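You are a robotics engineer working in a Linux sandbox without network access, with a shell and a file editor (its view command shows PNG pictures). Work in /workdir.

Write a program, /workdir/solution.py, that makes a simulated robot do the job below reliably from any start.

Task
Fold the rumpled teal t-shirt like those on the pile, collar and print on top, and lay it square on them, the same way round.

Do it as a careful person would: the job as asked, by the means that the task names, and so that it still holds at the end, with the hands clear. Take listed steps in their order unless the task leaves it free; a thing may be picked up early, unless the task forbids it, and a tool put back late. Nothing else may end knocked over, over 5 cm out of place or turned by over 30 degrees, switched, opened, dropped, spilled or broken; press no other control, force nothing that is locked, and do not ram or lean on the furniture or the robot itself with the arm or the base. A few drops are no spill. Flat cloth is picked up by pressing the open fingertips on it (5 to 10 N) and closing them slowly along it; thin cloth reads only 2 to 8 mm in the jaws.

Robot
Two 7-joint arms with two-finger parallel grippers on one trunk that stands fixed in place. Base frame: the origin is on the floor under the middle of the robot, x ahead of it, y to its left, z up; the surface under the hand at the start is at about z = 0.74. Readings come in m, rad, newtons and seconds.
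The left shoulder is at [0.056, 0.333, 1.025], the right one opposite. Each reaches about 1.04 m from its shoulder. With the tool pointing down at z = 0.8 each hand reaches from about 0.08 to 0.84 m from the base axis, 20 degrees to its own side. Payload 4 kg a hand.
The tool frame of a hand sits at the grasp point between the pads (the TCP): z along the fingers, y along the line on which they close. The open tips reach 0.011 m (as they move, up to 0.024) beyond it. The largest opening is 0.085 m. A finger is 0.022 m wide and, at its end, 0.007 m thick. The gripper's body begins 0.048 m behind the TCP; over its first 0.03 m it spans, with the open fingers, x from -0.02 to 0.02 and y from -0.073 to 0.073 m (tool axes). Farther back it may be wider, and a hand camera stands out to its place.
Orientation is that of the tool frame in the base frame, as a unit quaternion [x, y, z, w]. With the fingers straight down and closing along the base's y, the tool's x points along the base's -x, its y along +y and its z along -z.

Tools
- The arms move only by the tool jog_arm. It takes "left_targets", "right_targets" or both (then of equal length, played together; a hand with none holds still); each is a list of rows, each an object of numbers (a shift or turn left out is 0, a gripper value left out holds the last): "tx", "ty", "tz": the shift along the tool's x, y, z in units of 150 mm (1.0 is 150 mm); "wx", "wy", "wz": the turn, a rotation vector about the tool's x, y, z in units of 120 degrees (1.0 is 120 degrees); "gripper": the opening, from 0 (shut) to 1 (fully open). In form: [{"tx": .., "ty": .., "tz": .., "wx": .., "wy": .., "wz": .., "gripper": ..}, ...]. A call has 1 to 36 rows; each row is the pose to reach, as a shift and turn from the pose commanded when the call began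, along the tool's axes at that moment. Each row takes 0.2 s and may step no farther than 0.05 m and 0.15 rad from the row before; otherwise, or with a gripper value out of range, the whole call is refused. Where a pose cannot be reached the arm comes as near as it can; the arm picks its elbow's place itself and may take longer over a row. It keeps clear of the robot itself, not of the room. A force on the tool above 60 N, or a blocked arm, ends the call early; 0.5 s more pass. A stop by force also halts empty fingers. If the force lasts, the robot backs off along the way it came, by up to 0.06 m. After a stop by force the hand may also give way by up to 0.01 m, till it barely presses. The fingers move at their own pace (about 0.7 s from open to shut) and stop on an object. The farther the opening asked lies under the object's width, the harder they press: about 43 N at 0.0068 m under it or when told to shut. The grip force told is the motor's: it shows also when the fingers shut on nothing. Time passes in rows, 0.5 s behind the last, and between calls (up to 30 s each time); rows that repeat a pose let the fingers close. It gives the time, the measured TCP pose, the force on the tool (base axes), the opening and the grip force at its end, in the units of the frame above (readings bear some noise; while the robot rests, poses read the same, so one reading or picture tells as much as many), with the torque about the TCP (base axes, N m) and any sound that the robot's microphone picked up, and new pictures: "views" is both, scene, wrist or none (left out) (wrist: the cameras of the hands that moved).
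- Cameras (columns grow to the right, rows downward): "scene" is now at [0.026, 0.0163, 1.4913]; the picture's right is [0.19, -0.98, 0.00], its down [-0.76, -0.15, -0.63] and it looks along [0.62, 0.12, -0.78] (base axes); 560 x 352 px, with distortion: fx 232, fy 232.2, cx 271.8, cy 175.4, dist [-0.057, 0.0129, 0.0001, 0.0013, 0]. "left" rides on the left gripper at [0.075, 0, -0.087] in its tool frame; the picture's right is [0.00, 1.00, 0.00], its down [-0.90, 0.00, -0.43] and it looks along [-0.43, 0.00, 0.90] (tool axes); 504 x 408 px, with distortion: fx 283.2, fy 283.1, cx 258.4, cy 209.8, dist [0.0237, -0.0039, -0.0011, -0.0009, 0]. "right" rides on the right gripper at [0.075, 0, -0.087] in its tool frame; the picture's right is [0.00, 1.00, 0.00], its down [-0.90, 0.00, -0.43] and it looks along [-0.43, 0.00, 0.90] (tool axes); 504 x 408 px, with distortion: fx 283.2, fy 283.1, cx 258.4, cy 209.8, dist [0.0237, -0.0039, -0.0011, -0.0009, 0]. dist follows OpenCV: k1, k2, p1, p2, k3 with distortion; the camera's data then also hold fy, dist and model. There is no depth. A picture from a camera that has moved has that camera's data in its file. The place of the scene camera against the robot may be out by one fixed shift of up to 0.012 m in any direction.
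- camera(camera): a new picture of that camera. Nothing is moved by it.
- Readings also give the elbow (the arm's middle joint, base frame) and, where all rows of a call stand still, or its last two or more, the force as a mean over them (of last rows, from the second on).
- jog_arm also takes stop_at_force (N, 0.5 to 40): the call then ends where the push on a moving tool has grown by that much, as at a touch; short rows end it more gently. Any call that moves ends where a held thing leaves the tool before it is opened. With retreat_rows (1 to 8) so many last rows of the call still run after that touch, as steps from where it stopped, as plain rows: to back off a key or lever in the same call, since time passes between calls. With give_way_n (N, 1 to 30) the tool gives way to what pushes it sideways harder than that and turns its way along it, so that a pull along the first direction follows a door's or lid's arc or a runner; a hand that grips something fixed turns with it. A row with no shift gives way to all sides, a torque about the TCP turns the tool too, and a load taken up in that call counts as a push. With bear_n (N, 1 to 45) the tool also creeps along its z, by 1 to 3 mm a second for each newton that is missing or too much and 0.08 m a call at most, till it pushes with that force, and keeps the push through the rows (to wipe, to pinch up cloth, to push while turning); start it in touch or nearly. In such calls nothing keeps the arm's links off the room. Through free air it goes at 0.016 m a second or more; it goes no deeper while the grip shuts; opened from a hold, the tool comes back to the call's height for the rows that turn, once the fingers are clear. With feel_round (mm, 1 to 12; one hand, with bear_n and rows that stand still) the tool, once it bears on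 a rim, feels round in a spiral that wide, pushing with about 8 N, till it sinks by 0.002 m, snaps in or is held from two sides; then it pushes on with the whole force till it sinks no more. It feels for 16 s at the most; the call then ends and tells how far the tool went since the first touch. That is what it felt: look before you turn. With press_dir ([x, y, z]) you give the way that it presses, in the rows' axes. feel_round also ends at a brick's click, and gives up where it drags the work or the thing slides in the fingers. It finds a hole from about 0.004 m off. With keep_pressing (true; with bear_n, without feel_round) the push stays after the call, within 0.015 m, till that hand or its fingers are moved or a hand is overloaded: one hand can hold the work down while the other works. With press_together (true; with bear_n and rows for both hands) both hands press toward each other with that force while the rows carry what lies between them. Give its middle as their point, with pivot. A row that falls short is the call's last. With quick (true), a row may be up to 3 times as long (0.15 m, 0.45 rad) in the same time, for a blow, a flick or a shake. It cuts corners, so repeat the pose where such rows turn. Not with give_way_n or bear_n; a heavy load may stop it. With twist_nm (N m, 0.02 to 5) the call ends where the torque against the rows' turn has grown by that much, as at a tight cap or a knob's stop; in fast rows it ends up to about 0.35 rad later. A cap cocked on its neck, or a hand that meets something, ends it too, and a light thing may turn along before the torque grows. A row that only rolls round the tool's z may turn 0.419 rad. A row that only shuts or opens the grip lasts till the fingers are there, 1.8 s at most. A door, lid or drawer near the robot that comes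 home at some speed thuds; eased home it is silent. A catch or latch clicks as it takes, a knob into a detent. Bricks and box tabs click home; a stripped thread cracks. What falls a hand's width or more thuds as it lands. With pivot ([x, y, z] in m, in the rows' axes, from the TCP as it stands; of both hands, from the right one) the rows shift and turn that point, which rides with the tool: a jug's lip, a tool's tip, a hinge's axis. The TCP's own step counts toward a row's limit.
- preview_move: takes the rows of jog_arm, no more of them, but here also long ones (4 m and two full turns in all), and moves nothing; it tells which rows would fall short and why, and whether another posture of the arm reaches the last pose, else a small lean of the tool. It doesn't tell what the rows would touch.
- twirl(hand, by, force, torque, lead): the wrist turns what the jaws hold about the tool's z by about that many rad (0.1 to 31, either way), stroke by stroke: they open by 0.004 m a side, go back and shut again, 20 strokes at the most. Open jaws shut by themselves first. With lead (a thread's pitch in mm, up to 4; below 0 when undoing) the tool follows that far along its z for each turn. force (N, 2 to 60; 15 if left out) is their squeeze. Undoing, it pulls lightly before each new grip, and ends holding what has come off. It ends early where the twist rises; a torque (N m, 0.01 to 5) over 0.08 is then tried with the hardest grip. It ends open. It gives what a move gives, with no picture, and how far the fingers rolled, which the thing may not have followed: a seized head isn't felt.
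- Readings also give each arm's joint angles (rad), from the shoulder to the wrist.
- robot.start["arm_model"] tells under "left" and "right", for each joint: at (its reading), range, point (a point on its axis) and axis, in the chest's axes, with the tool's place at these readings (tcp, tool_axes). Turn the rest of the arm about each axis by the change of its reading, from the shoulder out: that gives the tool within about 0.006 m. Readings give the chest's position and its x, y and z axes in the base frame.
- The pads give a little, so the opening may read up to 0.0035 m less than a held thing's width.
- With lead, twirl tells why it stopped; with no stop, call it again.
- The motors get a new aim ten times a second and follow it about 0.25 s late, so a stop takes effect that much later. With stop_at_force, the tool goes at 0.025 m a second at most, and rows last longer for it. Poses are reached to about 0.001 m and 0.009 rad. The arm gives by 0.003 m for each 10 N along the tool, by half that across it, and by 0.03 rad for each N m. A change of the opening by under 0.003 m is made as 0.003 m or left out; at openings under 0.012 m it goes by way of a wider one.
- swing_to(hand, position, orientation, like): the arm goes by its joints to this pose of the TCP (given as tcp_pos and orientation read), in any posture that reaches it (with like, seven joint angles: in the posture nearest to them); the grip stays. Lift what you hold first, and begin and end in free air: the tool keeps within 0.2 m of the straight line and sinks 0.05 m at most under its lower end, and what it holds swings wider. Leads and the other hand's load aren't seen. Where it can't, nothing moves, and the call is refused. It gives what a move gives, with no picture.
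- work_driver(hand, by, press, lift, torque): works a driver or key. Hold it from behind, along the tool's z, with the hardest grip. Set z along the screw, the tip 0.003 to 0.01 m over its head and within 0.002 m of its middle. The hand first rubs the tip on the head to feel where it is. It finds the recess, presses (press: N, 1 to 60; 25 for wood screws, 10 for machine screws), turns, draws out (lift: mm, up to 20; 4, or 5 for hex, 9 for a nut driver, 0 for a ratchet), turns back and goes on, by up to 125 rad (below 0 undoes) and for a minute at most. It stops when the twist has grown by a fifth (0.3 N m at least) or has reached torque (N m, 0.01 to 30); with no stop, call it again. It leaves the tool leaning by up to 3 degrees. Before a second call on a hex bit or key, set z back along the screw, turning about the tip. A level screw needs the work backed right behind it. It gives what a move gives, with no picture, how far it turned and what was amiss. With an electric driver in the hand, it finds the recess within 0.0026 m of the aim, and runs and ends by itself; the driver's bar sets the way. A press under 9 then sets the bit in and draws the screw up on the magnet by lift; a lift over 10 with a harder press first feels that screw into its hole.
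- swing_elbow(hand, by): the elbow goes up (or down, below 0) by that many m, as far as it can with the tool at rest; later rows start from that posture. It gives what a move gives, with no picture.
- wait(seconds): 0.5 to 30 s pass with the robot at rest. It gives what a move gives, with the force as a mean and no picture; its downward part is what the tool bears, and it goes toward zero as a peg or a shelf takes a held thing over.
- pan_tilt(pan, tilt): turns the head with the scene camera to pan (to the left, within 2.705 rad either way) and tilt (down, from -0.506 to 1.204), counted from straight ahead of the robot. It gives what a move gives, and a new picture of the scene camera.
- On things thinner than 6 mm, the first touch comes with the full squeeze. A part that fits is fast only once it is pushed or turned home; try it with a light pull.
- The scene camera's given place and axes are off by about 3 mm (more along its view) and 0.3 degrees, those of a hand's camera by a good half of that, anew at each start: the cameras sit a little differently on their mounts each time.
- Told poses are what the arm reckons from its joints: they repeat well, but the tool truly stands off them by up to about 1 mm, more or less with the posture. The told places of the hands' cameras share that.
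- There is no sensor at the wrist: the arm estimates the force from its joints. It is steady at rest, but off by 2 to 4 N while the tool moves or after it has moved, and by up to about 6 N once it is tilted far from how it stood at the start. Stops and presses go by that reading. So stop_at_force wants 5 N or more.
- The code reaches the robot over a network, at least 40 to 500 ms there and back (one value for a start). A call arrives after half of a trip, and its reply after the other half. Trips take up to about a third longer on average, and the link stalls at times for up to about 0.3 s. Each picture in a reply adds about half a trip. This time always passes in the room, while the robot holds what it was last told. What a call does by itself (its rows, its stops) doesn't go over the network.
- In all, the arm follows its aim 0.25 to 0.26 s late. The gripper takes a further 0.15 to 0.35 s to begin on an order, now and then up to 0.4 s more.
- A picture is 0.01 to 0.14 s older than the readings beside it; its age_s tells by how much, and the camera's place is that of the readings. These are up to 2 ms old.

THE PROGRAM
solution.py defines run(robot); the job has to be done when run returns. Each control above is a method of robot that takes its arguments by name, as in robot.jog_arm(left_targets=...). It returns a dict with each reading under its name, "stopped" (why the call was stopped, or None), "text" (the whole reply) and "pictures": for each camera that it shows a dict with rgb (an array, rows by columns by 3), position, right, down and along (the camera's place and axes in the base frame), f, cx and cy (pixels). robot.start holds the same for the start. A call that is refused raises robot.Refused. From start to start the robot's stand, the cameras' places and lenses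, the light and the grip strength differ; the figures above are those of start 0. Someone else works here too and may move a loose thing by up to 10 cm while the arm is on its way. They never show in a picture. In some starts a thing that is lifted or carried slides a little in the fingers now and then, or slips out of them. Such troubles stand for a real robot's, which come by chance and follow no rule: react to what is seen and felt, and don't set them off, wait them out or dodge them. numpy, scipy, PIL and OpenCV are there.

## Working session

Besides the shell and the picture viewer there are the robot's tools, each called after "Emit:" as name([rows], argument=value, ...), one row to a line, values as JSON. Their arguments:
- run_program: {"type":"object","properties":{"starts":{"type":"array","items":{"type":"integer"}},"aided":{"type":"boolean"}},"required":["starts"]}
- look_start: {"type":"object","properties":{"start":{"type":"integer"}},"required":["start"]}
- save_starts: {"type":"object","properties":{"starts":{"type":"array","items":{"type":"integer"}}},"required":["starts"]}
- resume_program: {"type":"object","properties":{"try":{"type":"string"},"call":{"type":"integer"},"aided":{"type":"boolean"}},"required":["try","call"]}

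Start 0 reads:
clock: 0.0
left_tcp_pos: [0.4432, 0.315, 1.0703]
left_orientation: [-0.002, 1.0, 0.001, 0.001]
left_wrist_force: [0.0, 0.0, 0.0]
left_torque: [0.0, 0.0, 0.0]
left_opening: 0.0851
left_grasp_force: 0.1
left_joint angles: [-0.869, 0.552, -1.484, 1.555, 0.552, 1.538, 2.519]
left_elbow: [0.19, 0.5009, 1.387]
right_tcp_pos: [0.3738, -0.0445, 1.0324]
right_orientation: [-0.001, 1.0, 0.001, 0.0]
right_wrist_force: [0.0, 0.0, 0.0]
right_torque: [0.0, 0.0, 0.0]
right_opening: 0.0851
right_grasp_force: 0.1
right_joint angles: [0.644, 0.297, -0.124, 1.552, 0.037, 1.293, 2.37]
right_elbow: [0.1611, -0.2609, 1.4268]
chest position: [-0.0, 0.0003, 1.0248]
chest axes: [[1.0, 0.0, 0.0], [0.0, 1.0, 0.0], [0.0, 0.0, 1.0]]
head pan, tilt: [0.195, 0.89]
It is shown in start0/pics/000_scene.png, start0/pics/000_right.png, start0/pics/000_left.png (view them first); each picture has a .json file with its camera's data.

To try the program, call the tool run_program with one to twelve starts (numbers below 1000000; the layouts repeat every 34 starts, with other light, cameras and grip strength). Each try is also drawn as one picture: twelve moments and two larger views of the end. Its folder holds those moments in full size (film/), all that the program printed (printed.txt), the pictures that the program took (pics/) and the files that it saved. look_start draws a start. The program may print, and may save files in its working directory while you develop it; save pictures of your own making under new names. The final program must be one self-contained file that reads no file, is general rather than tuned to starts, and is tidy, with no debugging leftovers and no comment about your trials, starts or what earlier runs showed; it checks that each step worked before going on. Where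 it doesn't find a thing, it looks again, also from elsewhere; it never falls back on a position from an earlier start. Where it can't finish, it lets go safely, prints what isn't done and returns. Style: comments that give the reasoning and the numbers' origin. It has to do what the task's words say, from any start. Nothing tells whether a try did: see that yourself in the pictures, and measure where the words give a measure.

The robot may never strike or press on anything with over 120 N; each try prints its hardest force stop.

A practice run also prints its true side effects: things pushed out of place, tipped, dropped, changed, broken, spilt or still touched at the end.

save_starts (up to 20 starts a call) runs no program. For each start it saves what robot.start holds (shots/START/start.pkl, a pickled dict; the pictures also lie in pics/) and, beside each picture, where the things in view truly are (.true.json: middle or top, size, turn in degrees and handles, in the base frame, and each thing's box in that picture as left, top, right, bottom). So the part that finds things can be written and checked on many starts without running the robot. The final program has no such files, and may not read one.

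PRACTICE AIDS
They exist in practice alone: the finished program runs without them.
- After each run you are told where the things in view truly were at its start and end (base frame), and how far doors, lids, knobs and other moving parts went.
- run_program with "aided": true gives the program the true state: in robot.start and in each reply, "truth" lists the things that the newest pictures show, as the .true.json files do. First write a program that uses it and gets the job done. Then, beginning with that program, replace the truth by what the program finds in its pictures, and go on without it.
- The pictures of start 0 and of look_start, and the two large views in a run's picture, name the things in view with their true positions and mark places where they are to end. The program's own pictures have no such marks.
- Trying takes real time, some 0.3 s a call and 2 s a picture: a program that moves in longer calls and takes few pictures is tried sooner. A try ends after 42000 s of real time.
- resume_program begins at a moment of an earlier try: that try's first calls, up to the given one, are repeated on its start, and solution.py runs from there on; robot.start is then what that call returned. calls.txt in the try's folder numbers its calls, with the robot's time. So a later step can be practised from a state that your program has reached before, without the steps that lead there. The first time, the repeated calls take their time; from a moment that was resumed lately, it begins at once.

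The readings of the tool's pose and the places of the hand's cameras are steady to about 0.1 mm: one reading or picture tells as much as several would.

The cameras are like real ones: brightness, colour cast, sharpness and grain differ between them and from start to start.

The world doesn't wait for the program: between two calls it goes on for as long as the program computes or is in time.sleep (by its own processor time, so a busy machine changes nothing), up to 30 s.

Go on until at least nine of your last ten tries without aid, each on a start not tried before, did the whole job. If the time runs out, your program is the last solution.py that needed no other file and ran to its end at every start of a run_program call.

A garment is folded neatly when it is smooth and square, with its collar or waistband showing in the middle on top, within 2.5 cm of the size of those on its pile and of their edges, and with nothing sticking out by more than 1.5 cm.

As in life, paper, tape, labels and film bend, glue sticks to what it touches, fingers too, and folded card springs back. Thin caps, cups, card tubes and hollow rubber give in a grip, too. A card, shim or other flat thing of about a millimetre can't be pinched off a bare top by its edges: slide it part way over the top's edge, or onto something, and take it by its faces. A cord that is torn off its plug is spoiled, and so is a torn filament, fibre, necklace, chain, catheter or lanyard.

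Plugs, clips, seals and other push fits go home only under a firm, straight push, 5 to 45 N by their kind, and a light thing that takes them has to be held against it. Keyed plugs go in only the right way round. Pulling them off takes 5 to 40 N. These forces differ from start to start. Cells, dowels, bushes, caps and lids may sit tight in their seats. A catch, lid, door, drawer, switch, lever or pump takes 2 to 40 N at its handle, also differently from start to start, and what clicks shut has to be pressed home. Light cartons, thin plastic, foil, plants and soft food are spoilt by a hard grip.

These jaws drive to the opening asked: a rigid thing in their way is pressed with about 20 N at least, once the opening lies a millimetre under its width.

```bash
cd /workdir; ls -laR . | head -50; cat start0/pics/*.json; nproc; free -g; python3 -c "import numpy, scipy, cv2, PIL; print(numpy.__version__, scipy.__version__, cv2.__version__, PIL.__version__)"; python3 --version; pip list 2>/dev/null
```

```text
.:
total 16
drwxr-xr-x  4 agent agent 4096 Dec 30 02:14 .
drwxr-xr-x 22 root  root  4096 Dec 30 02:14 ..
drwxr-xr-x  2 agent agent 4096 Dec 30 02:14 pics
drwxr-xr-x  3 agent agent 4096 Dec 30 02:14 start0

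./pics:
total 8
drwxr-xr-x 2 agent agent 4096 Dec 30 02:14 .
drwxr-xr-x 4 agent agent 4096 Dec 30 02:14 ..

./start0:
total 12
drwxr-xr-x 3 agent agent 4096 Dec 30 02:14 .
drwxr-xr-x 4 agent agent 4096 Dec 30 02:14 ..
drwxr-xr-x 2 agent agent 4096 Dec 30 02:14 pics

./start0/pics:
total 700
drwxr-xr-x 2 agent agent   4096 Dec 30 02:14 .
drwxr-xr-x 3 agent agent   4096 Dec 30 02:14 ..
-rw-r--r-- 1 agent agent    274 Jan  1  1970 000_left.json
-rw-r--r-- 1 agent agent 241950 Jan  1  1970 000_left.png
-rw-r--r-- 1 agent agent    273 Jan  1  1970 000_right.json
-rw-r--r-- 1 agent agent 211290 Jan  1  1970 000_right.png
-rw-r--r-- 1 agent agent    274 Jan  1  1970 000_scene.json
-rw-r--r-- 1 agent agent 234079 Jan  1  1970 000_scene.png
{"position": [0.3683, 0.3135, 1.1575], "right": [-0.0047, 1.0, 0.0033], "down": [0.9013, 0.0027, 0.4332], "along": [0.4332, 0.0051, -0.9013], "f": 283.2, "cx": 258.4, "cy": 209.8, "fy": 283.1, "dist": [0.0237, -0.0039, -0.0011, -0.0009, 0], "model": "radial", "age_s": 0.04}{"position": [0.2986, -0.0444, 1.1203], "right": [-0.0018, 1.0, 0.002], "down": [0.9019, 0.0007, 0.432], "along": [0.432, 0.0025, -0.9019], "f": 283.2, "cx": 258.4, "cy": 209.8, "fy": 283.1, "dist": [0.0237, -0.0039, -0.0011, -0.0009, 0], "model": "radial", "age_s": 0.023}{"position": [0.026, 0.0163, 1.4913], "right": [0.1949, -0.9808, 0.0], "down": [-0.7619, -0.1514, -0.6297], "along": [0.6176, 0.1227, -0.7768], "f": 232.0, "cx": 271.8, "cy": 175.4, "fy": 232.2, "dist": [-0.057, 0.0129, 0.0001, 0.0013, 0], "model": "radial", "age_s": 0.032}2
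               total        used        free      shared  buff/cache   available
Mem:               3           0           3           0           0           3
Swap:              0           0           0
2.3.5 1.16.1 4.12.0 12.3.0
Python 3.13.15
```

View /workdir/start0/pics/000_scene.png

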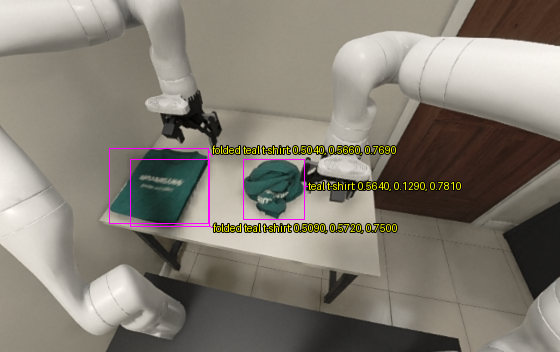

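View /workdir/start0/pics/000_right.png

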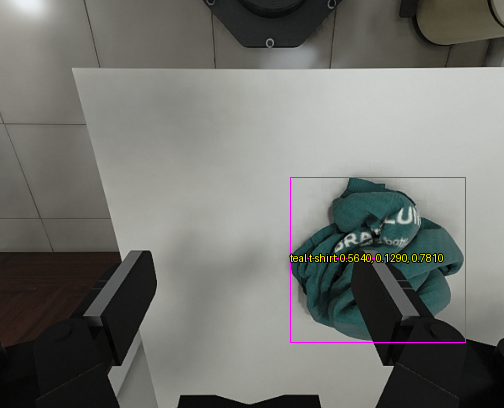

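View /workdir/start0/pics/000_left.png

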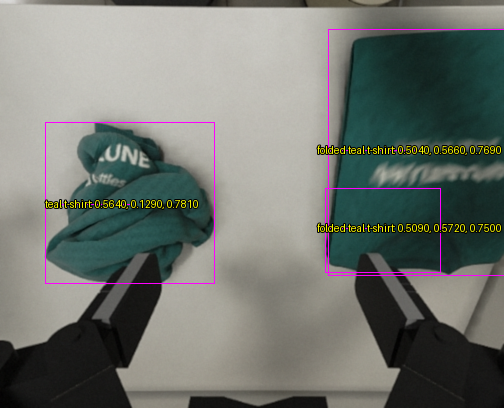

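Emit:
save_starts(starts=[0,1,2,3,4,5,6,7,8,9,10,11,12,13,14,15,16,17,18,19])

```text
shots/0: start.pkl, pics/000_scene.true.json, pics/000_right.true.json, pics/000_left.true.json
shots/1: start.pkl, pics/000_scene.true.json, pics/000_right.true.json, pics/000_left.true.json
shots/2: start.pkl, pics/000_scene.true.json, pics/000_right.true.json, pics/000_left.true.json
shots/3: start.pkl, pics/000_scene.true.json, pics/000_right.true.json, pics/000_left.true.json
shots/4: start.pkl, pics/000_scene.true.json, pics/000_right.true.json, pics/000_left.true.json
shots/5: start.pkl, pics/000_scene.true.json, pics/000_right.true.json, pics/000_left.true.json
shots/6: start.pkl, pics/000_scene.true.json, pics/000_right.true.json, pics/000_left.true.json
shots/7: start.pkl, pics/000_scene.true.json, pics/000_right.true.json, pics/000_left.true.json
shots/8: start.pkl, pics/000_scene.true.json, pics/000_right.true.json, pics/000_left.true.json
shots/9: start.pkl, pics/000_scene.true.json, pics/000_right.true.json, pics/000_left.true.json
shots/10: start.pkl, pics/000_scene.true.json, pics/000_right.true.json, pics/000_left.true.json
shots/11: start.pkl, pics/000_scene.true.json, pics/000_right.true.json, pics/000_left.true.json
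shots/12: start.pkl, pics/000_scene.true.json, pics/000_right.true.json, pics/000_left.true.json
shots/13: start.pkl, pics/000_scene.true.json, pics/000_right.true.json, pics/000_left.true.json
shots/14: start.pkl, pics/000_scene.true.json, pics/000_right.true.json, pics/000_left.true.json
shots/15: start.pkl, pics/000_scene.true.json, pics/000_right.true.json, pics/000_left.true.json
shots/16: start.pkl, pics/000_scene.true.json, pics/000_right.true.json, pics/000_left.true.json
shots/17: start.pkl, pics/000_scene.true.json, pics/000_right.true.json, pics/000_left.true.json
shots/18: start.pkl, pics/000_scene.true.json, pics/000_right.true.json, pics/000_left.true.json
shots/19: start.pkl, pics/000_scene.true.json, pics/000_right.true.json, pics/000_left.true.json
```

Emit:
look_start(start=1)

```text
clock: 0.0
left_tcp_pos: [0.4874, 0.2415, 0.993]
left_orientation: [0.0, 1.0, 0.0, 0.001]
left_wrist_force: [0.0, 0.0, 0.0]
left_torque: [0.0, 0.0, 0.0]
left_opening: 0.0851
left_grasp_force: 0.0
left_joint angles: [-0.185, 0.408, -0.557, 1.59, 0.227, 1.208, 2.726]
left_elbow: [0.22, 0.3662, 1.4118]
right_tcp_pos: [0.5267, -0.1338, 0.9871]
right_orientation: [0.001, 1.0, 0.001, 0.001]
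right_wrist_force: [0.0, 0.0, 0.0]
right_torque: [0.0, 0.0, 0.0]
right_opening: 0.0851
right_grasp_force: 0.1
right_joint angles: [0.066, 0.579, -0.571, 1.351, 0.311, 1.299, 2.496]
right_elbow: [0.2879, -0.321, 1.379]
chest position: [0.0, -0.0001, 1.025]
chest axes: [[1.0, 0.0, 0.0], [0.0, 1.0, 0.0], [0.0, 0.0, 1.0]]
head pan, tilt: [0.094, 0.951]
pictures: runs/002_start1/pics/000_scene.png, runs/002_start1/pics/000_right.png, runs/002_start1/pics/000_left.png
```

Emit:
save_starts(starts=[20,21,22,23,24,25,26,27,28,29,30,31,32,33,34,35])

```text
shots/20: start.pkl, pics/000_scene.true.json, pics/000_right.true.json, pics/000_left.true.json
shots/21: start.pkl, pics/000_scene.true.json, pics/000_right.true.json, pics/000_left.true.json
shots/22: start.pkl, pics/000_scene.true.json, pics/000_right.true.json, pics/000_left.true.json
shots/23: start.pkl, pics/000_scene.true.json, pics/000_right.true.json, pics/000_left.true.json
shots/24: start.pkl, pics/000_scene.true.json, pics/000_right.true.json, pics/000_left.true.json
shots/25: start.pkl, pics/000_scene.true.json, pics/000_right.true.json, pics/000_left.true.json
shots/26: start.pkl, pics/000_scene.true.json, pics/000_right.true.json, pics/000_left.true.json
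shots/27: start.pkl, pics/000_scene.true.json, pics/000_right.true.json, pics/000_left.true.json
shots/28: start.pkl, pics/000_scene.true.json, pics/000_right.true.json, pics/000_left.true.json
shots/29: start.pkl, pics/000_scene.true.json, pics/000_right.true.json, pics/000_left.true.json
shots/30: start.pkl, pics/000_scene.true.json, pics/000_right.true.json, pics/000_left.true.json
shots/31: start.pkl, pics/000_scene.true.json, pics/000_right.true.json, pics/000_left.true.json
shots/32: start.pkl, pics/000_scene.true.json, pics/000_right.true.json, pics/000_left.true.json
shots/33: start.pkl, pics/000_scene.true.json, pics/000_right.true.json, pics/000_left.true.json
shots/34: start.pkl, pics/000_scene.true.json, pics/000_right.true.json, pics/000_left.true.json
shots/35: start.pkl, pics/000_scene.true.json, pics/000_right.true.json, pics/000_left.true.json
```

```bash
cd /workdir; ls -R shots/0 runs; cat shots/0/pics/000_scene.true.json; echo; python3 -c "
import pickle
d=pickle.load(open('shots/0/start.pkl','rb'))
for k,v in d.items():
    if k=='pictures':
        for c,p in v.items(): print(c,{a:(b if a!='rgb' else b.shape) for a,b in p.items()})
    else: print(k,repr(v))
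"
```

```text
runs:
002_start1

runs/002_start1:
pics

runs/002_start1/pics:
000_left.json
000_left.png
000_right.json
000_right.png
000_scene.json
000_scene.png

shots/0:
pics
start.pkl

shots/0/pics:
000_left.json
000_left.png
000_left.true.json
000_right.json
000_right.png
000_right.true.json
000_scene.json
000_scene.png
000_scene.true.json
{"time_s": 0.0, "things": [{"name": "teal t-shirt", "centre": [0.564, 0.129, 0.781], "corners": [[0.43, 0.085, 0.742], [0.598, 0.014, 0.747], [0.71, 0.134, 0.753], [0.531, 0.237, 0.793]], "top_z": 0.881, "own_corners": [[0.707, 0.132, 0.742], [0.57, 0.112, 0.741], [0.62, 0.229, 0.743], [0.655, 0.077, 0.741]], "lies_open": 0.13, "neck": [0.429, 0.092, 0.749], "box": [243, 159, 304, 219]}, {"name": "folded teal t-shirt", "centre": [0.504, 0.566, 0.769], "size": [0.286, 0.372, 0.02], "yaw": -89.0, "tilt": 0, "foot_top_z": [0.76, 0.779], "box": [109, 148, 208, 223]}, {"name": "folded teal t-shirt", "centre": [0.509, 0.572, 0.75], "size": [0.286, 0.372, 0.02], "yaw": -91.0, "tilt": 0, "foot_top_z": [0.74, 0.76], "box": [130, 159, 209, 226]}]}
stopped None
text 'clock: 0.0\nleft_tcp_pos: [0.4432, 0.315, 1.0703]\nleft_orientation: [-0.002, 1.0, 0.001, 0.001]\nleft_wrist_force: [0.0, 0.0, 0.0]\nleft_torque: [0.0, 0.0, 0.0]\nleft_opening: 0.0851\nleft_grasp_force: 0.1\nleft_joint angles: [-0.869, 0.552, -1.484, 1.555, 0.552, 1.538, 2.519]\nleft_elbow: [0.19, 0.5009, 1.387]\nright_tcp_pos: [0.3738, -0.0445, 1.0324]\nright_orientation: [-0.001, 1.0, 0.001, 0.0]\nright_wrist_force: [0.0, 0.0, 0.0]\nright_torque: [0.0, 0.0, 0.0]\nright_opening: 0.0851\nright_grasp_force: 0.1\nright_joint angles: [0.644, 0.297, -0.124, 1.552, 0.037, 1.293, 2.37]\nright_elbow: [0.1611, -0.2609, 1.4268]\nchest position: [-0.0, 0.0003, 1.0248]\nchest axes: [[1.0,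 0.0, 0.0], [0.0, 1.0, 0.0], [0.0, 0.0, 1.0]]\nhead pan, tilt: [0.195, 0.89]'
clock 0.0
left_tcp_pos [0.4432, 0.315, 1.0703]
left_orientation [-0.002, 1.0, 0.001, 0.001]
left_wrist_force [0.0, 0.0, 0.0]
left_torque [0.0, 0.0, 0.0]
left_opening 0.0851
left_grasp_force 0.1
left_joint angles [-0.869, 0.552, -1.484, 1.555, 0.552, 1.538, 2.519]
left_elbow [0.19, 0.5009, 1.387]
right_tcp_pos [0.3738, -0.0445, 1.0324]
right_orientation [-0.001, 1.0, 0.001, 0.0]
right_wrist_force [0.0, 0.0, 0.0]
right_torque [0.0, 0.0, 0.0]
right_opening 0.0851
right_grasp_force 0.1
right_joint angles [0.644, 0.297, -0.124, 1.552, 0.037, 1.293, 2.37]
right_elbow [0.1611, -0.2609, 1.4268]
chest position [-0.0, 0.0003, 1.0248]
chest axes [[1.0, 0.0, 0.0], [0.0, 1.0, 0.0], [0.0, 0.0, 1.0]]
head pan, tilt [0.195, 0.89]
scene {'position': array([0.026 , 0.0163, 1.4913]), 'right': array([ 0.1949, -0.9808,  0.    ]), 'down': array([-0.7619, -0.1514, -0.6297]), 'along': array([ 0.6176,  0.1227, -0.7768]), 'f': 232.0, 'cx': 271.8, 'cy': 175.4, 'fy': 232.2, 'dist': array([-0.057 ,  0.0129,  0.0001,  0.0013,  0.    ]), 'model': 'radial', 'age_s': 0.032, 'rgb': (352, 560, 3)}
right {'position': array([ 0.2986, -0.0444,  1.1203]), 'right': array([-0.0018,  1.    ,  0.002 ]), 'down': array([9.019e-01, 7.000e-04, 4.320e-01]), 'along': array([ 0.432 ,  0.0025, -0.9019]), 'f': 283.2, 'cx': 258.4, 'cy': 209.8, 'fy': 283.1, 'dist': array([ 0.0237, -0.0039, -0.0011, -0.0009,  0.    ]), 'model': 'radial', 'age_s': 0.023, 'rgb': (408, 504, 3)}
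left {'position': array([0.3683, 0.3135, 1.1575]), 'right': array([-0.0047,  1.    ,  0.0033]), 'down': array([0.9013, 0.0027, 0.4332]), 'along': array([ 0.4332,  0.0051, -0.9013]), 'f': 283.2, 'cx': 258.4, 'cy': 209.8, 'fy': 283.1, 'dist': array([ 0.0237, -0.0039, -0.0011, -0.0009,  0.    ]), 'model': 'radial', 'age_s': 0.04, 'rgb': (408, 504, 3)}
arm_model {'left': {'at': [-0.86935, 0.55065, -1.48318, 1.55544, 0.55187, 1.53798, 2.51868], 'range': [[-3.05433, 3.05433], [-2.19911, 2.19911], [-3.05433, 3.05433], [0.03491, 2.53073], [-3.05433, 3.05433], [-2.04204, 2.04204], [-3.05433, 3.05433]], 'point': [[0.06, 0.33, -0.1284], [0.0559, 0.3335, 0.0], [0.1221, 0.4217, 0.1793], [0.19, 0.5013, 0.3619], [0.3567, 0.376, 0.3584], [0.4428, 0.3144, 0.3549], [0.4431, 0.3147, 0.1875]], 'axis': [[0.0, 0.0, -1.0], [-0.764, 0.6453, 0.0], [0.3376, 0.3998, 0.8522], [0.4809, 0.705, -0.5213], [0.8142, -0.5796, -0.0326], [0.58, 0.8146, 0.0032], [0.002, 0.0024, -1.0]], 'slides': [False, False, False, False, False, False, False], 'tcp': [0.4433, 0.3151, 0.0454], 'tool_axes': [[-1.0, -0.0041, -0.002], [-0.0041, 1.0, 0.0024], [0.002, 0.0024, -1.0]]}, 'right': {'at': [0.64368, 0.29758, -0.12339, 1.55195, 0.037, 1.29311, 2.37086], 'range': [[-3.05433, 3.05433], [-2.19911, 2.19911], [-3.05433, 3.05433], [0.03491, 2.53073], [-3.05433, 3.05433], [-2.04204, 2.04204], [-3.05433, 3.05433]], 'point': [[0.06, -0.33, -0.1284], [0.0632, -0.3343, 0.0], [0.1164, -0.3024, 0.2011], [0.1613, -0.2608, 0.4025], [0.3006, -0.1163, 0.3459], [0.3735, -0.045, 0.317], [0.3735, -0.0447, 0.1495]], 'axis': [[0.0, 0.0, 1.0], [-0.6001, 0.7999, 0.0], [-0.2345, -0.176, -0.9561], [-0.6898, 0.7231, 0.0361], [-0.6893, -0.6711, 0.2728], [-0.6975, 0.7166, 0.0005], [-0.0005, -0.0012, 1.0]], 'slides': [False, False, False, False, False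, False, False], 'tcp': [0.3736, -0.0445, 0.0075], 'tool_axes': [[-1.0, -0.0012, -0.0005], [-0.0012, 1.0, 0.0012], [0.0005, 0.0012, -1.0]]}}
```

```bash
cd /workdir; mkdir -p dev; python3 -c "
import json,pickle,numpy as np
from PIL import Image, ImageDraw
for s in range(36):
    t=json.load(open(f'shots/{s}/pics/000_scene.true.json'))['things']
    d=pickle.load(open(f'shots/{s}/start.pkl','rb'))
    print(s,d['head pan, tilt'],d['left_tcp_pos'],d['right_tcp_pos'])
    for x in t:
        if 'corners' in x: print('   ',x['name'],x['centre'],x['top_z'],x['lies_open'],x.get('neck'))
        else: print('   ',x['name'],x['centre'],x.get('size'),x.get('yaw'),x.get('foot_top_z'))
for k in range(3):
    W=Image.new('RGB',(560*3,352*4))
    for i in range(12):
        s=k*12+i
        im=Image.open(f'shots/{s}/pics/000_scene.png').convert('RGB'); ImageDraw.Draw(im).text((5,5),str(s),fill=(255,0,0))
        W.paste(im,((i%3)*560,(i//3)*352))
    W.save(f'dev/m{k}.png')
"
```

```text
0 [0.195, 0.89] [0.4432, 0.315, 1.0703] [0.3738, -0.0445, 1.0324]
    teal t-shirt [0.564, 0.129, 0.781] 0.881 0.13 [0.429, 0.092, 0.749]
    folded teal t-shirt [0.504, 0.566, 0.769] [0.286, 0.372, 0.02] -89.0 [0.76, 0.779]
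    folded teal t-shirt [0.509, 0.572, 0.75] [0.286, 0.372, 0.02] -91.0 [0.74, 0.76]
1 [0.094, 0.951] [0.4874, 0.2415, 0.993] [0.5267, -0.1338, 0.9871]
    teal t-shirt [0.512, 0.024, 0.781] 0.881 0.13 [0.566, -0.105, 0.749]
    folded teal t-shirt [0.454, 0.466, 0.769] [0.286, 0.372, 0.02] -89.0 [0.76, 0.779]
    folded teal t-shirt [0.459, 0.472, 0.75] [0.286, 0.372, 0.02] -91.0 [0.74, 0.76]
2 [0.117, 0.918] [0.4652, 0.2806, 1.0136] [0.5036, -0.2033, 0.9995]
    teal t-shirt [0.564, 0.022, 0.781] 0.881 0.13 [0.702, -0.005, 0.749]
    folded teal t-shirt [0.503, 0.466, 0.769] [0.286, 0.372, 0.02] -89.0 [0.76, 0.779]
    folded teal t-shirt [0.509, 0.473, 0.75] [0.286, 0.372, 0.02] -91.0 [0.74, 0.76]
3 [0.436, 1.025] [0.4859, 0.2436, 1.0049] [0.4522, -0.0829, 1.0774]
    teal t-shirt [0.517, 0.078, 0.781] 0.881 0.13 [0.407, 0.164, 0.749]
    folded teal t-shirt [0.453, 0.516, 0.769] [0.286, 0.372, 0.02] -89.0 [0.76, 0.779]
    folded teal t-shirt [0.459, 0.523, 0.75] [0.286, 0.372, 0.02] -91.0 [0.74, 0.76]
4 [0.073, 0.991] [0.5, 0.2132, 1.0565] [0.5276, -0.1299, 0.9742]
    teal t-shirt [0.468, 0.027, 0.781] 0.881 0.13 [0.402, 0.15, 0.749]
    folded teal t-shirt [0.404, 0.466, 0.769] [0.286, 0.372, 0.02] -89.0 [0.76, 0.779]
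    folded teal t-shirt [0.409, 0.472, 0.75] [0.286, 0.372, 0.02] -91.0 [0.74, 0.76]
5 [0.183, 0.899] [0.5768, 0.4833, 0.9732] [0.4453, -0.1122, 1.0381]
    teal t-shirt [0.568, 0.127, 0.781] 0.881 0.13 [0.476, 0.233, 0.749]
    folded teal t-shirt [0.504, 0.566, 0.769] [0.286, 0.372, 0.02] -89.0 [0.76, 0.779]
    folded teal t-shirt [0.509, 0.572, 0.75] [0.286, 0.372, 0.02] -91.0 [0.74, 0.76]
6 [0.398, 1.045] [0.5474, 0.3047, 0.9933] [0.5027, -0.2069, 1.0231]
    teal t-shirt [0.512, 0.022, 0.781] 0.881 0.13 [0.621, -0.066, 0.749]
    folded teal t-shirt [0.453, 0.466, 0.769] [0.286, 0.372, 0.02] -89.0 [0.76, 0.779]
    folded teal t-shirt [0.459, 0.473, 0.75] [0.286, 0.372, 0.02] -91.0 [0.74, 0.76]
7 [-0.051, 0.892] [0.4851, 0.2452, 1.0613] [0.506, -0.1977, 1.0507]
    teal t-shirt [0.569, 0.025, 0.781] 0.881 0.13 [0.568, 0.165, 0.749]
    folded teal t-shirt [0.504, 0.466, 0.769] [0.286, 0.372, 0.02] -89.0 [0.76, 0.779]
    folded teal t-shirt [0.509, 0.472, 0.75] [0.286, 0.372, 0.02] -91.0 [0.74, 0.76]
8 [0.059, 0.946] [0.4831, 0.2484, 1.0381] [0.4374, -0.1428, 1.0752]
    teal t-shirt [0.515, 0.079, 0.781] 0.881 0.13 [0.376, 0.093, 0.749]
    folded teal t-shirt [0.453, 0.516, 0.769] [0.286, 0.372, 0.02] -89.0 [0.76, 0.779]
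    folded teal t-shirt [0.459, 0.523, 0.75] [0.286, 0.372, 0.02] -91.0 [0.74, 0.76]
9 [0.45, 1.0] [0.4777, 0.2585, 1.0701] [0.5046, -0.2031, 0.9729]
    teal t-shirt [0.462, 0.022, 0.781] 0.881 0.13 [0.569, -0.068, 0.749]
    folded teal t-shirt [0.404, 0.466, 0.769] [0.286, 0.372, 0.02] -89.0 [0.76, 0.779]
    folded teal t-shirt [0.409, 0.472, 0.75] [0.286, 0.372, 0.02] -91.0 [0.74, 0.76]
10 [0.202, 0.89] [0.4813, 0.4025, 1.0812] [0.4444, -0.116, 1.0639]
    teal t-shirt [0.568, 0.127, 0.781] 0.881 0.13 [0.503, 0.251, 0.749]
    folded teal t-shirt [0.503, 0.566, 0.769] [0.286, 0.372, 0.02] -89.0 [0.76, 0.779]
    folded teal t-shirt [0.509, 0.573, 0.75] [0.286, 0.372, 0.02] -91.0 [0.74, 0.76]
11 [0.023, 0.939] [0.5392, 0.3208, 0.9967] [0.5174, -0.166, 0.999]
    teal t-shirt [0.513, 0.022, 0.781] 0.881 0.13 [0.643, -0.032, 0.749]
    folded teal t-shirt [0.453, 0.466, 0.769] [0.286, 0.372, 0.02] -89.0 [0.76, 0.779]
    folded teal t-shirt [0.459, 0.473, 0.75] [0.286, 0.372, 0.02] -91.0 [0.74, 0.76]
12 [0.182, 0.948] [0.4193, 0.1903, 1.0765] [0.5063, -0.1962, 1.0474]
    teal t-shirt [0.569, 0.025, 0.781] 0.881 0.13 [0.568, 0.165, 0.749]
    folded teal t-shirt [0.504, 0.466, 0.769] [0.286, 0.372, 0.02] -89.0 [0.76, 0.779]
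    folded teal t-shirt [0.509, 0.472, 0.75] [0.286, 0.372, 0.02] -91.0 [0.74, 0.76]
13 [0.077, 0.935] [0.4722, 0.2691, 1.0083] [0.4459, -0.1126, 1.0514]
    teal t-shirt [0.518, 0.078, 0.781] 0.881 0.13 [0.42, 0.178, 0.749]
    folded teal t-shirt [0.454, 0.516, 0.769] [0.286, 0.372, 0.02] -89.0 [0.76, 0.779]
    folded teal t-shirt [0.459, 0.522, 0.75] [0.286, 0.372, 0.02] -91.0 [0.74, 0.76]
14 [-0.061, 1.004] [0.5031, 0.2058, 1.0391] [0.5164, -0.1705, 0.9737]
    teal t-shirt [0.464, 0.029, 0.781] 0.881 0.13 [0.33, -0.011, 0.749]
    folded teal t-shirt [0.404, 0.466, 0.769] [0.286, 0.372, 0.02] -89.0 [0.76, 0.779]
    folded teal t-shirt [0.409, 0.472, 0.75] [0.286, 0.372, 0.02] -91.0 [0.74, 0.76]
15 [0.215, 0.885] [0.4553, 0.2978, 1.0403] [0.5207, -0.155, 0.982]
    teal t-shirt [0.562, 0.128, 0.781] 0.881 0.13 [0.463, 0.03, 0.749]
    folded teal t-shirt [0.503, 0.566, 0.769] [0.286, 0.372, 0.02] -89.0 [0.76, 0.779]
    folded teal t-shirt [0.509, 0.573, 0.75] [0.286, 0.372, 0.02] -91.0 [0.74, 0.76]
16 [0.101, 0.955] [0.5173, 0.2874, 1.012] [0.4956, -0.2234, 1.0271]
    teal t-shirt [0.512, 0.023, 0.781] 0.881 0.13 [0.591, -0.092, 0.749]
    folded teal t-shirt [0.453, 0.466, 0.769] [0.286, 0.372, 0.02] -89.0 [0.76, 0.779]
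    folded teal t-shirt [0.459, 0.473, 0.75] [0.286, 0.372, 0.02] -91.0 [0.74, 0.76]
17 [0.168, 0.925] [0.4685, 0.2752, 1.0264] [0.5148, -0.1736, 1.0165]
    teal t-shirt [0.564, 0.021, 0.781] 0.881 0.13 [0.704, 0.007, 0.749]
    folded teal t-shirt [0.504, 0.466, 0.769] [0.286, 0.372, 0.02] -89.0 [0.76, 0.779]
    folded teal t-shirt [0.509, 0.472, 0.75] [0.286, 0.372, 0.02] -91.0 [0.74, 0.76]
18 [0.129, 0.949] [0.4883, 0.2386, 1.0492] [0.5247, -0.1408, 0.9849]
    teal t-shirt [0.515, 0.071, 0.781] 0.881 0.13 [0.655, 0.065, 0.749]
    folded teal t-shirt [0.454, 0.516, 0.769] [0.286, 0.372, 0.02] -89.0 [0.76, 0.779]
    folded teal t-shirt [0.459, 0.522, 0.75] [0.286, 0.372, 0.02] -91.0 [0.74, 0.76]
19 [0.065, 0.977] [0.5063, 0.198, 0.9865] [0.5019, -0.2077, 1.0569]
    teal t-shirt [0.464, 0.028, 0.781] 0.881 0.13 [0.336, -0.03, 0.749]
    folded teal t-shirt [0.404, 0.466, 0.769] [0.286, 0.372, 0.02] -89.0 [0.76, 0.779]
    folded teal t-shirt [0.409, 0.472, 0.75] [0.286, 0.372, 0.02] -91.0 [0.74, 0.76]
20 [0.168, 0.92] [0.4823, 0.2492, 0.997] [0.5192, -0.1616, 0.9727]
    teal t-shirt [0.562, 0.028, 0.781] 0.881 0.13 [0.473, -0.08, 0.749]
    folded teal t-shirt [0.503, 0.466, 0.769] [0.286, 0.372, 0.02] -89.0 [0.76, 0.779]
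    folded teal t-shirt [0.509, 0.473, 0.75] [0.286, 0.372, 0.02] -91.0 [0.74, 0.76]
21 [0.14, 0.942] [0.486, 0.2422, 1.0182] [0.5331, -0.107, 0.9831]
    teal t-shirt [0.518, 0.077, 0.781] 0.881 0.13 [0.423, 0.18, 0.749]
    folded teal t-shirt [0.454, 0.516, 0.769] [0.286, 0.372, 0.02] -89.0 [0.76, 0.779]
    folded teal t-shirt [0.459, 0.522, 0.75] [0.286, 0.372, 0.02] -91.0 [0.74, 0.76]
22 [0.033, 0.981] [0.4957, 0.2233, 0.99] [0.4349, -0.1487, 1.0643]
    teal t-shirt [0.463, 0.022, 0.781] 0.881 0.13 [0.579, -0.056, 0.749]
    folded teal t-shirt [0.403, 0.466, 0.769] [0.286, 0.372, 0.02] -89.0 [0.76, 0.779]
    folded teal t-shirt [0.409, 0.473, 0.75] [0.286, 0.372, 0.02] -91.0 [0.74, 0.76]
23 [0.141, 0.944] [0.5435, 0.3828, 1.0053] [0.5336, -0.104, 0.9792]
    teal t-shirt [0.517, 0.078, 0.781] 0.881 0.13 [0.387, 0.131, 0.749]
    folded teal t-shirt [0.454, 0.516, 0.769] [0.286, 0.372, 0.02] -89.0 [0.76, 0.779]
    folded teal t-shirt [0.459, 0.522, 0.75] [0.286, 0.372, 0.02] -91.0 [0.74, 0.76]
24 [0.44, 1.079] [0.4266, 0.1716, 1.0741] [0.5109, -0.1857, 1.0067]
    teal t-shirt [0.462, 0.023, 0.781] 0.881 0.13 [0.562, -0.076, 0.749]
    folded teal t-shirt [0.404, 0.466, 0.769] [0.286, 0.372, 0.02] -89.0 [0.76, 0.779]
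    folded teal t-shirt [0.409, 0.472, 0.75] [0.286, 0.372, 0.02] -91.0 [0.74, 0.76]
25 [0.29, 0.894] [0.5561, 0.2904, 0.9742] [0.4449, -0.1171, 1.0428]
    teal t-shirt [0.512, 0.072, 0.781] 0.881 0.13 [0.61, -0.028, 0.749]
    folded teal t-shirt [0.454, 0.516, 0.769] [0.286, 0.372, 0.02] -89.0 [0.76, 0.779]
    folded teal t-shirt [0.459, 0.522, 0.75] [0.286, 0.372, 0.02] -91.0 [0.74, 0.76]
26 [0.183, 1.0] [0.4951, 0.224, 0.9852] [0.5122, -0.1834, 1.0322]
    teal t-shirt [0.463, 0.022, 0.781] 0.881 0.13 [0.589, -0.04, 0.749]
    folded teal t-shirt [0.404, 0.466, 0.769] [0.286, 0.372, 0.02] -89.0 [0.76, 0.779]
    folded teal t-shirt [0.409, 0.472, 0.75] [0.286, 0.372, 0.02] -91.0 [0.74, 0.76]
27 [0.225, 1.011] [0.4692, 0.274, 1.0153] [0.4376, -0.1417, 1.0667]
    teal t-shirt [0.463, 0.022, 0.781] 0.881 0.13 [0.585, -0.047, 0.749]
    folded teal t-shirt [0.404, 0.466, 0.769] [0.286, 0.372, 0.02] -89.0 [0.76, 0.779]
    folded teal t-shirt [0.409, 0.472, 0.75] [0.286, 0.372, 0.02] -91.0 [0.74, 0.76]
28 [-0.038, 1.002] [0.5077, 0.1943, 1.0317] [0.5272, -0.1319, 1.0024]
    teal t-shirt [0.463, 0.022, 0.781] 0.881 0.13 [0.581, -0.054, 0.749]
    folded teal t-shirt [0.403, 0.466, 0.769] [0.286, 0.372, 0.02] -89.0 [0.76, 0.779]
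    folded teal t-shirt [0.409, 0.473, 0.75] [0.286, 0.372, 0.02] -91.0 [0.74, 0.76]
29 [0.12, 1.058] [0.4183, 0.193, 1.0757] [0.5039, -0.2038, 1.0548]
    teal t-shirt [0.465, 0.029, 0.781] 0.881 0.13 [0.325, 0.024, 0.749]
    folded teal t-shirt [0.404, 0.466, 0.769] [0.286, 0.372, 0.02] -89.0 [0.76, 0.779]
    folded teal t-shirt [0.409, 0.472, 0.75] [0.286, 0.372, 0.02] -91.0 [0.74, 0.76]
30 [0.086, 0.963] [0.4801, 0.2543, 1.0633] [0.4235, -0.1795, 1.0799]
    teal t-shirt [0.461, 0.026, 0.781] 0.881 0.13 [0.426, -0.109, 0.749]
    folded teal t-shirt [0.403, 0.466, 0.769] [0.286, 0.372, 0.02] -89.0 [0.76, 0.779]
    folded teal t-shirt [0.409, 0.473, 0.75] [0.286, 0.372, 0.02] -91.0 [0.74, 0.76]
31 [0.045, 0.986] [0.4924, 0.231, 1.0223] [0.4403, -0.1309, 1.0524]
    teal t-shirt [0.466, 0.029, 0.781] 0.881 0.13 [0.331, 0.065, 0.749]
    folded teal t-shirt [0.403, 0.466, 0.769] [0.286, 0.372, 0.02] -89.0 [0.76, 0.779]
    folded teal t-shirt [0.409, 0.473, 0.75] [0.286, 0.372, 0.02] -91.0 [0.74, 0.76]
32 [0.124, 0.983] [0.489, 0.2374, 1.052] [0.4407, -0.1317, 1.066]
    teal t-shirt [0.463, 0.028, 0.781] 0.881 0.13 [0.352, -0.058, 0.749]
    folded teal t-shirt [0.403, 0.466, 0.769] [0.286, 0.372, 0.02] -89.0 [0.76, 0.779]
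    folded teal t-shirt [0.409, 0.473, 0.75] [0.286, 0.372, 0.02] -91.0 [0.74, 0.76]
33 [-0.061, 1.009] [0.4944, 0.2264, 1.0276] [0.4334, -0.1533, 1.0714]
    teal t-shirt [0.462, 0.022, 0.781] 0.881 0.13 [0.563, -0.075, 0.749]
    folded teal t-shirt [0.404, 0.466, 0.769] [0.286, 0.372, 0.02] -89.0 [0.76, 0.779]
    folded teal t-shirt [0.409, 0.472, 0.75] [0.286, 0.372, 0.02] -91.0 [0.74, 0.76]
34 [0.18, 0.89] [0.5052, 0.4147, 1.0718] [0.4552, -0.0663, 1.0285]
    teal t-shirt [0.564, 0.129, 0.781] 0.881 0.13 [0.429, 0.092, 0.749]
    folded teal t-shirt [0.504, 0.566, 0.769] [0.286, 0.372, 0.02] -89.0 [0.76, 0.779]
    folded teal t-shirt [0.509, 0.572, 0.75] [0.286, 0.372, 0.02] -91.0 [0.74, 0.76]
35 [0.08, 0.946] [0.471, 0.2711, 1.066] [0.5032, -0.2067, 0.9957]
    teal t-shirt [0.511, 0.024, 0.781] 0.881 0.13 [0.566, -0.105, 0.749]
    folded teal t-shirt [0.453, 0.466, 0.769] [0.286, 0.372, 0.02] -89.0 [0.76, 0.779]
    folded teal t-shirt [0.459, 0.473, 0.75] [0.286, 0.372, 0.02] -91.0 [0.74, 0.76]
```

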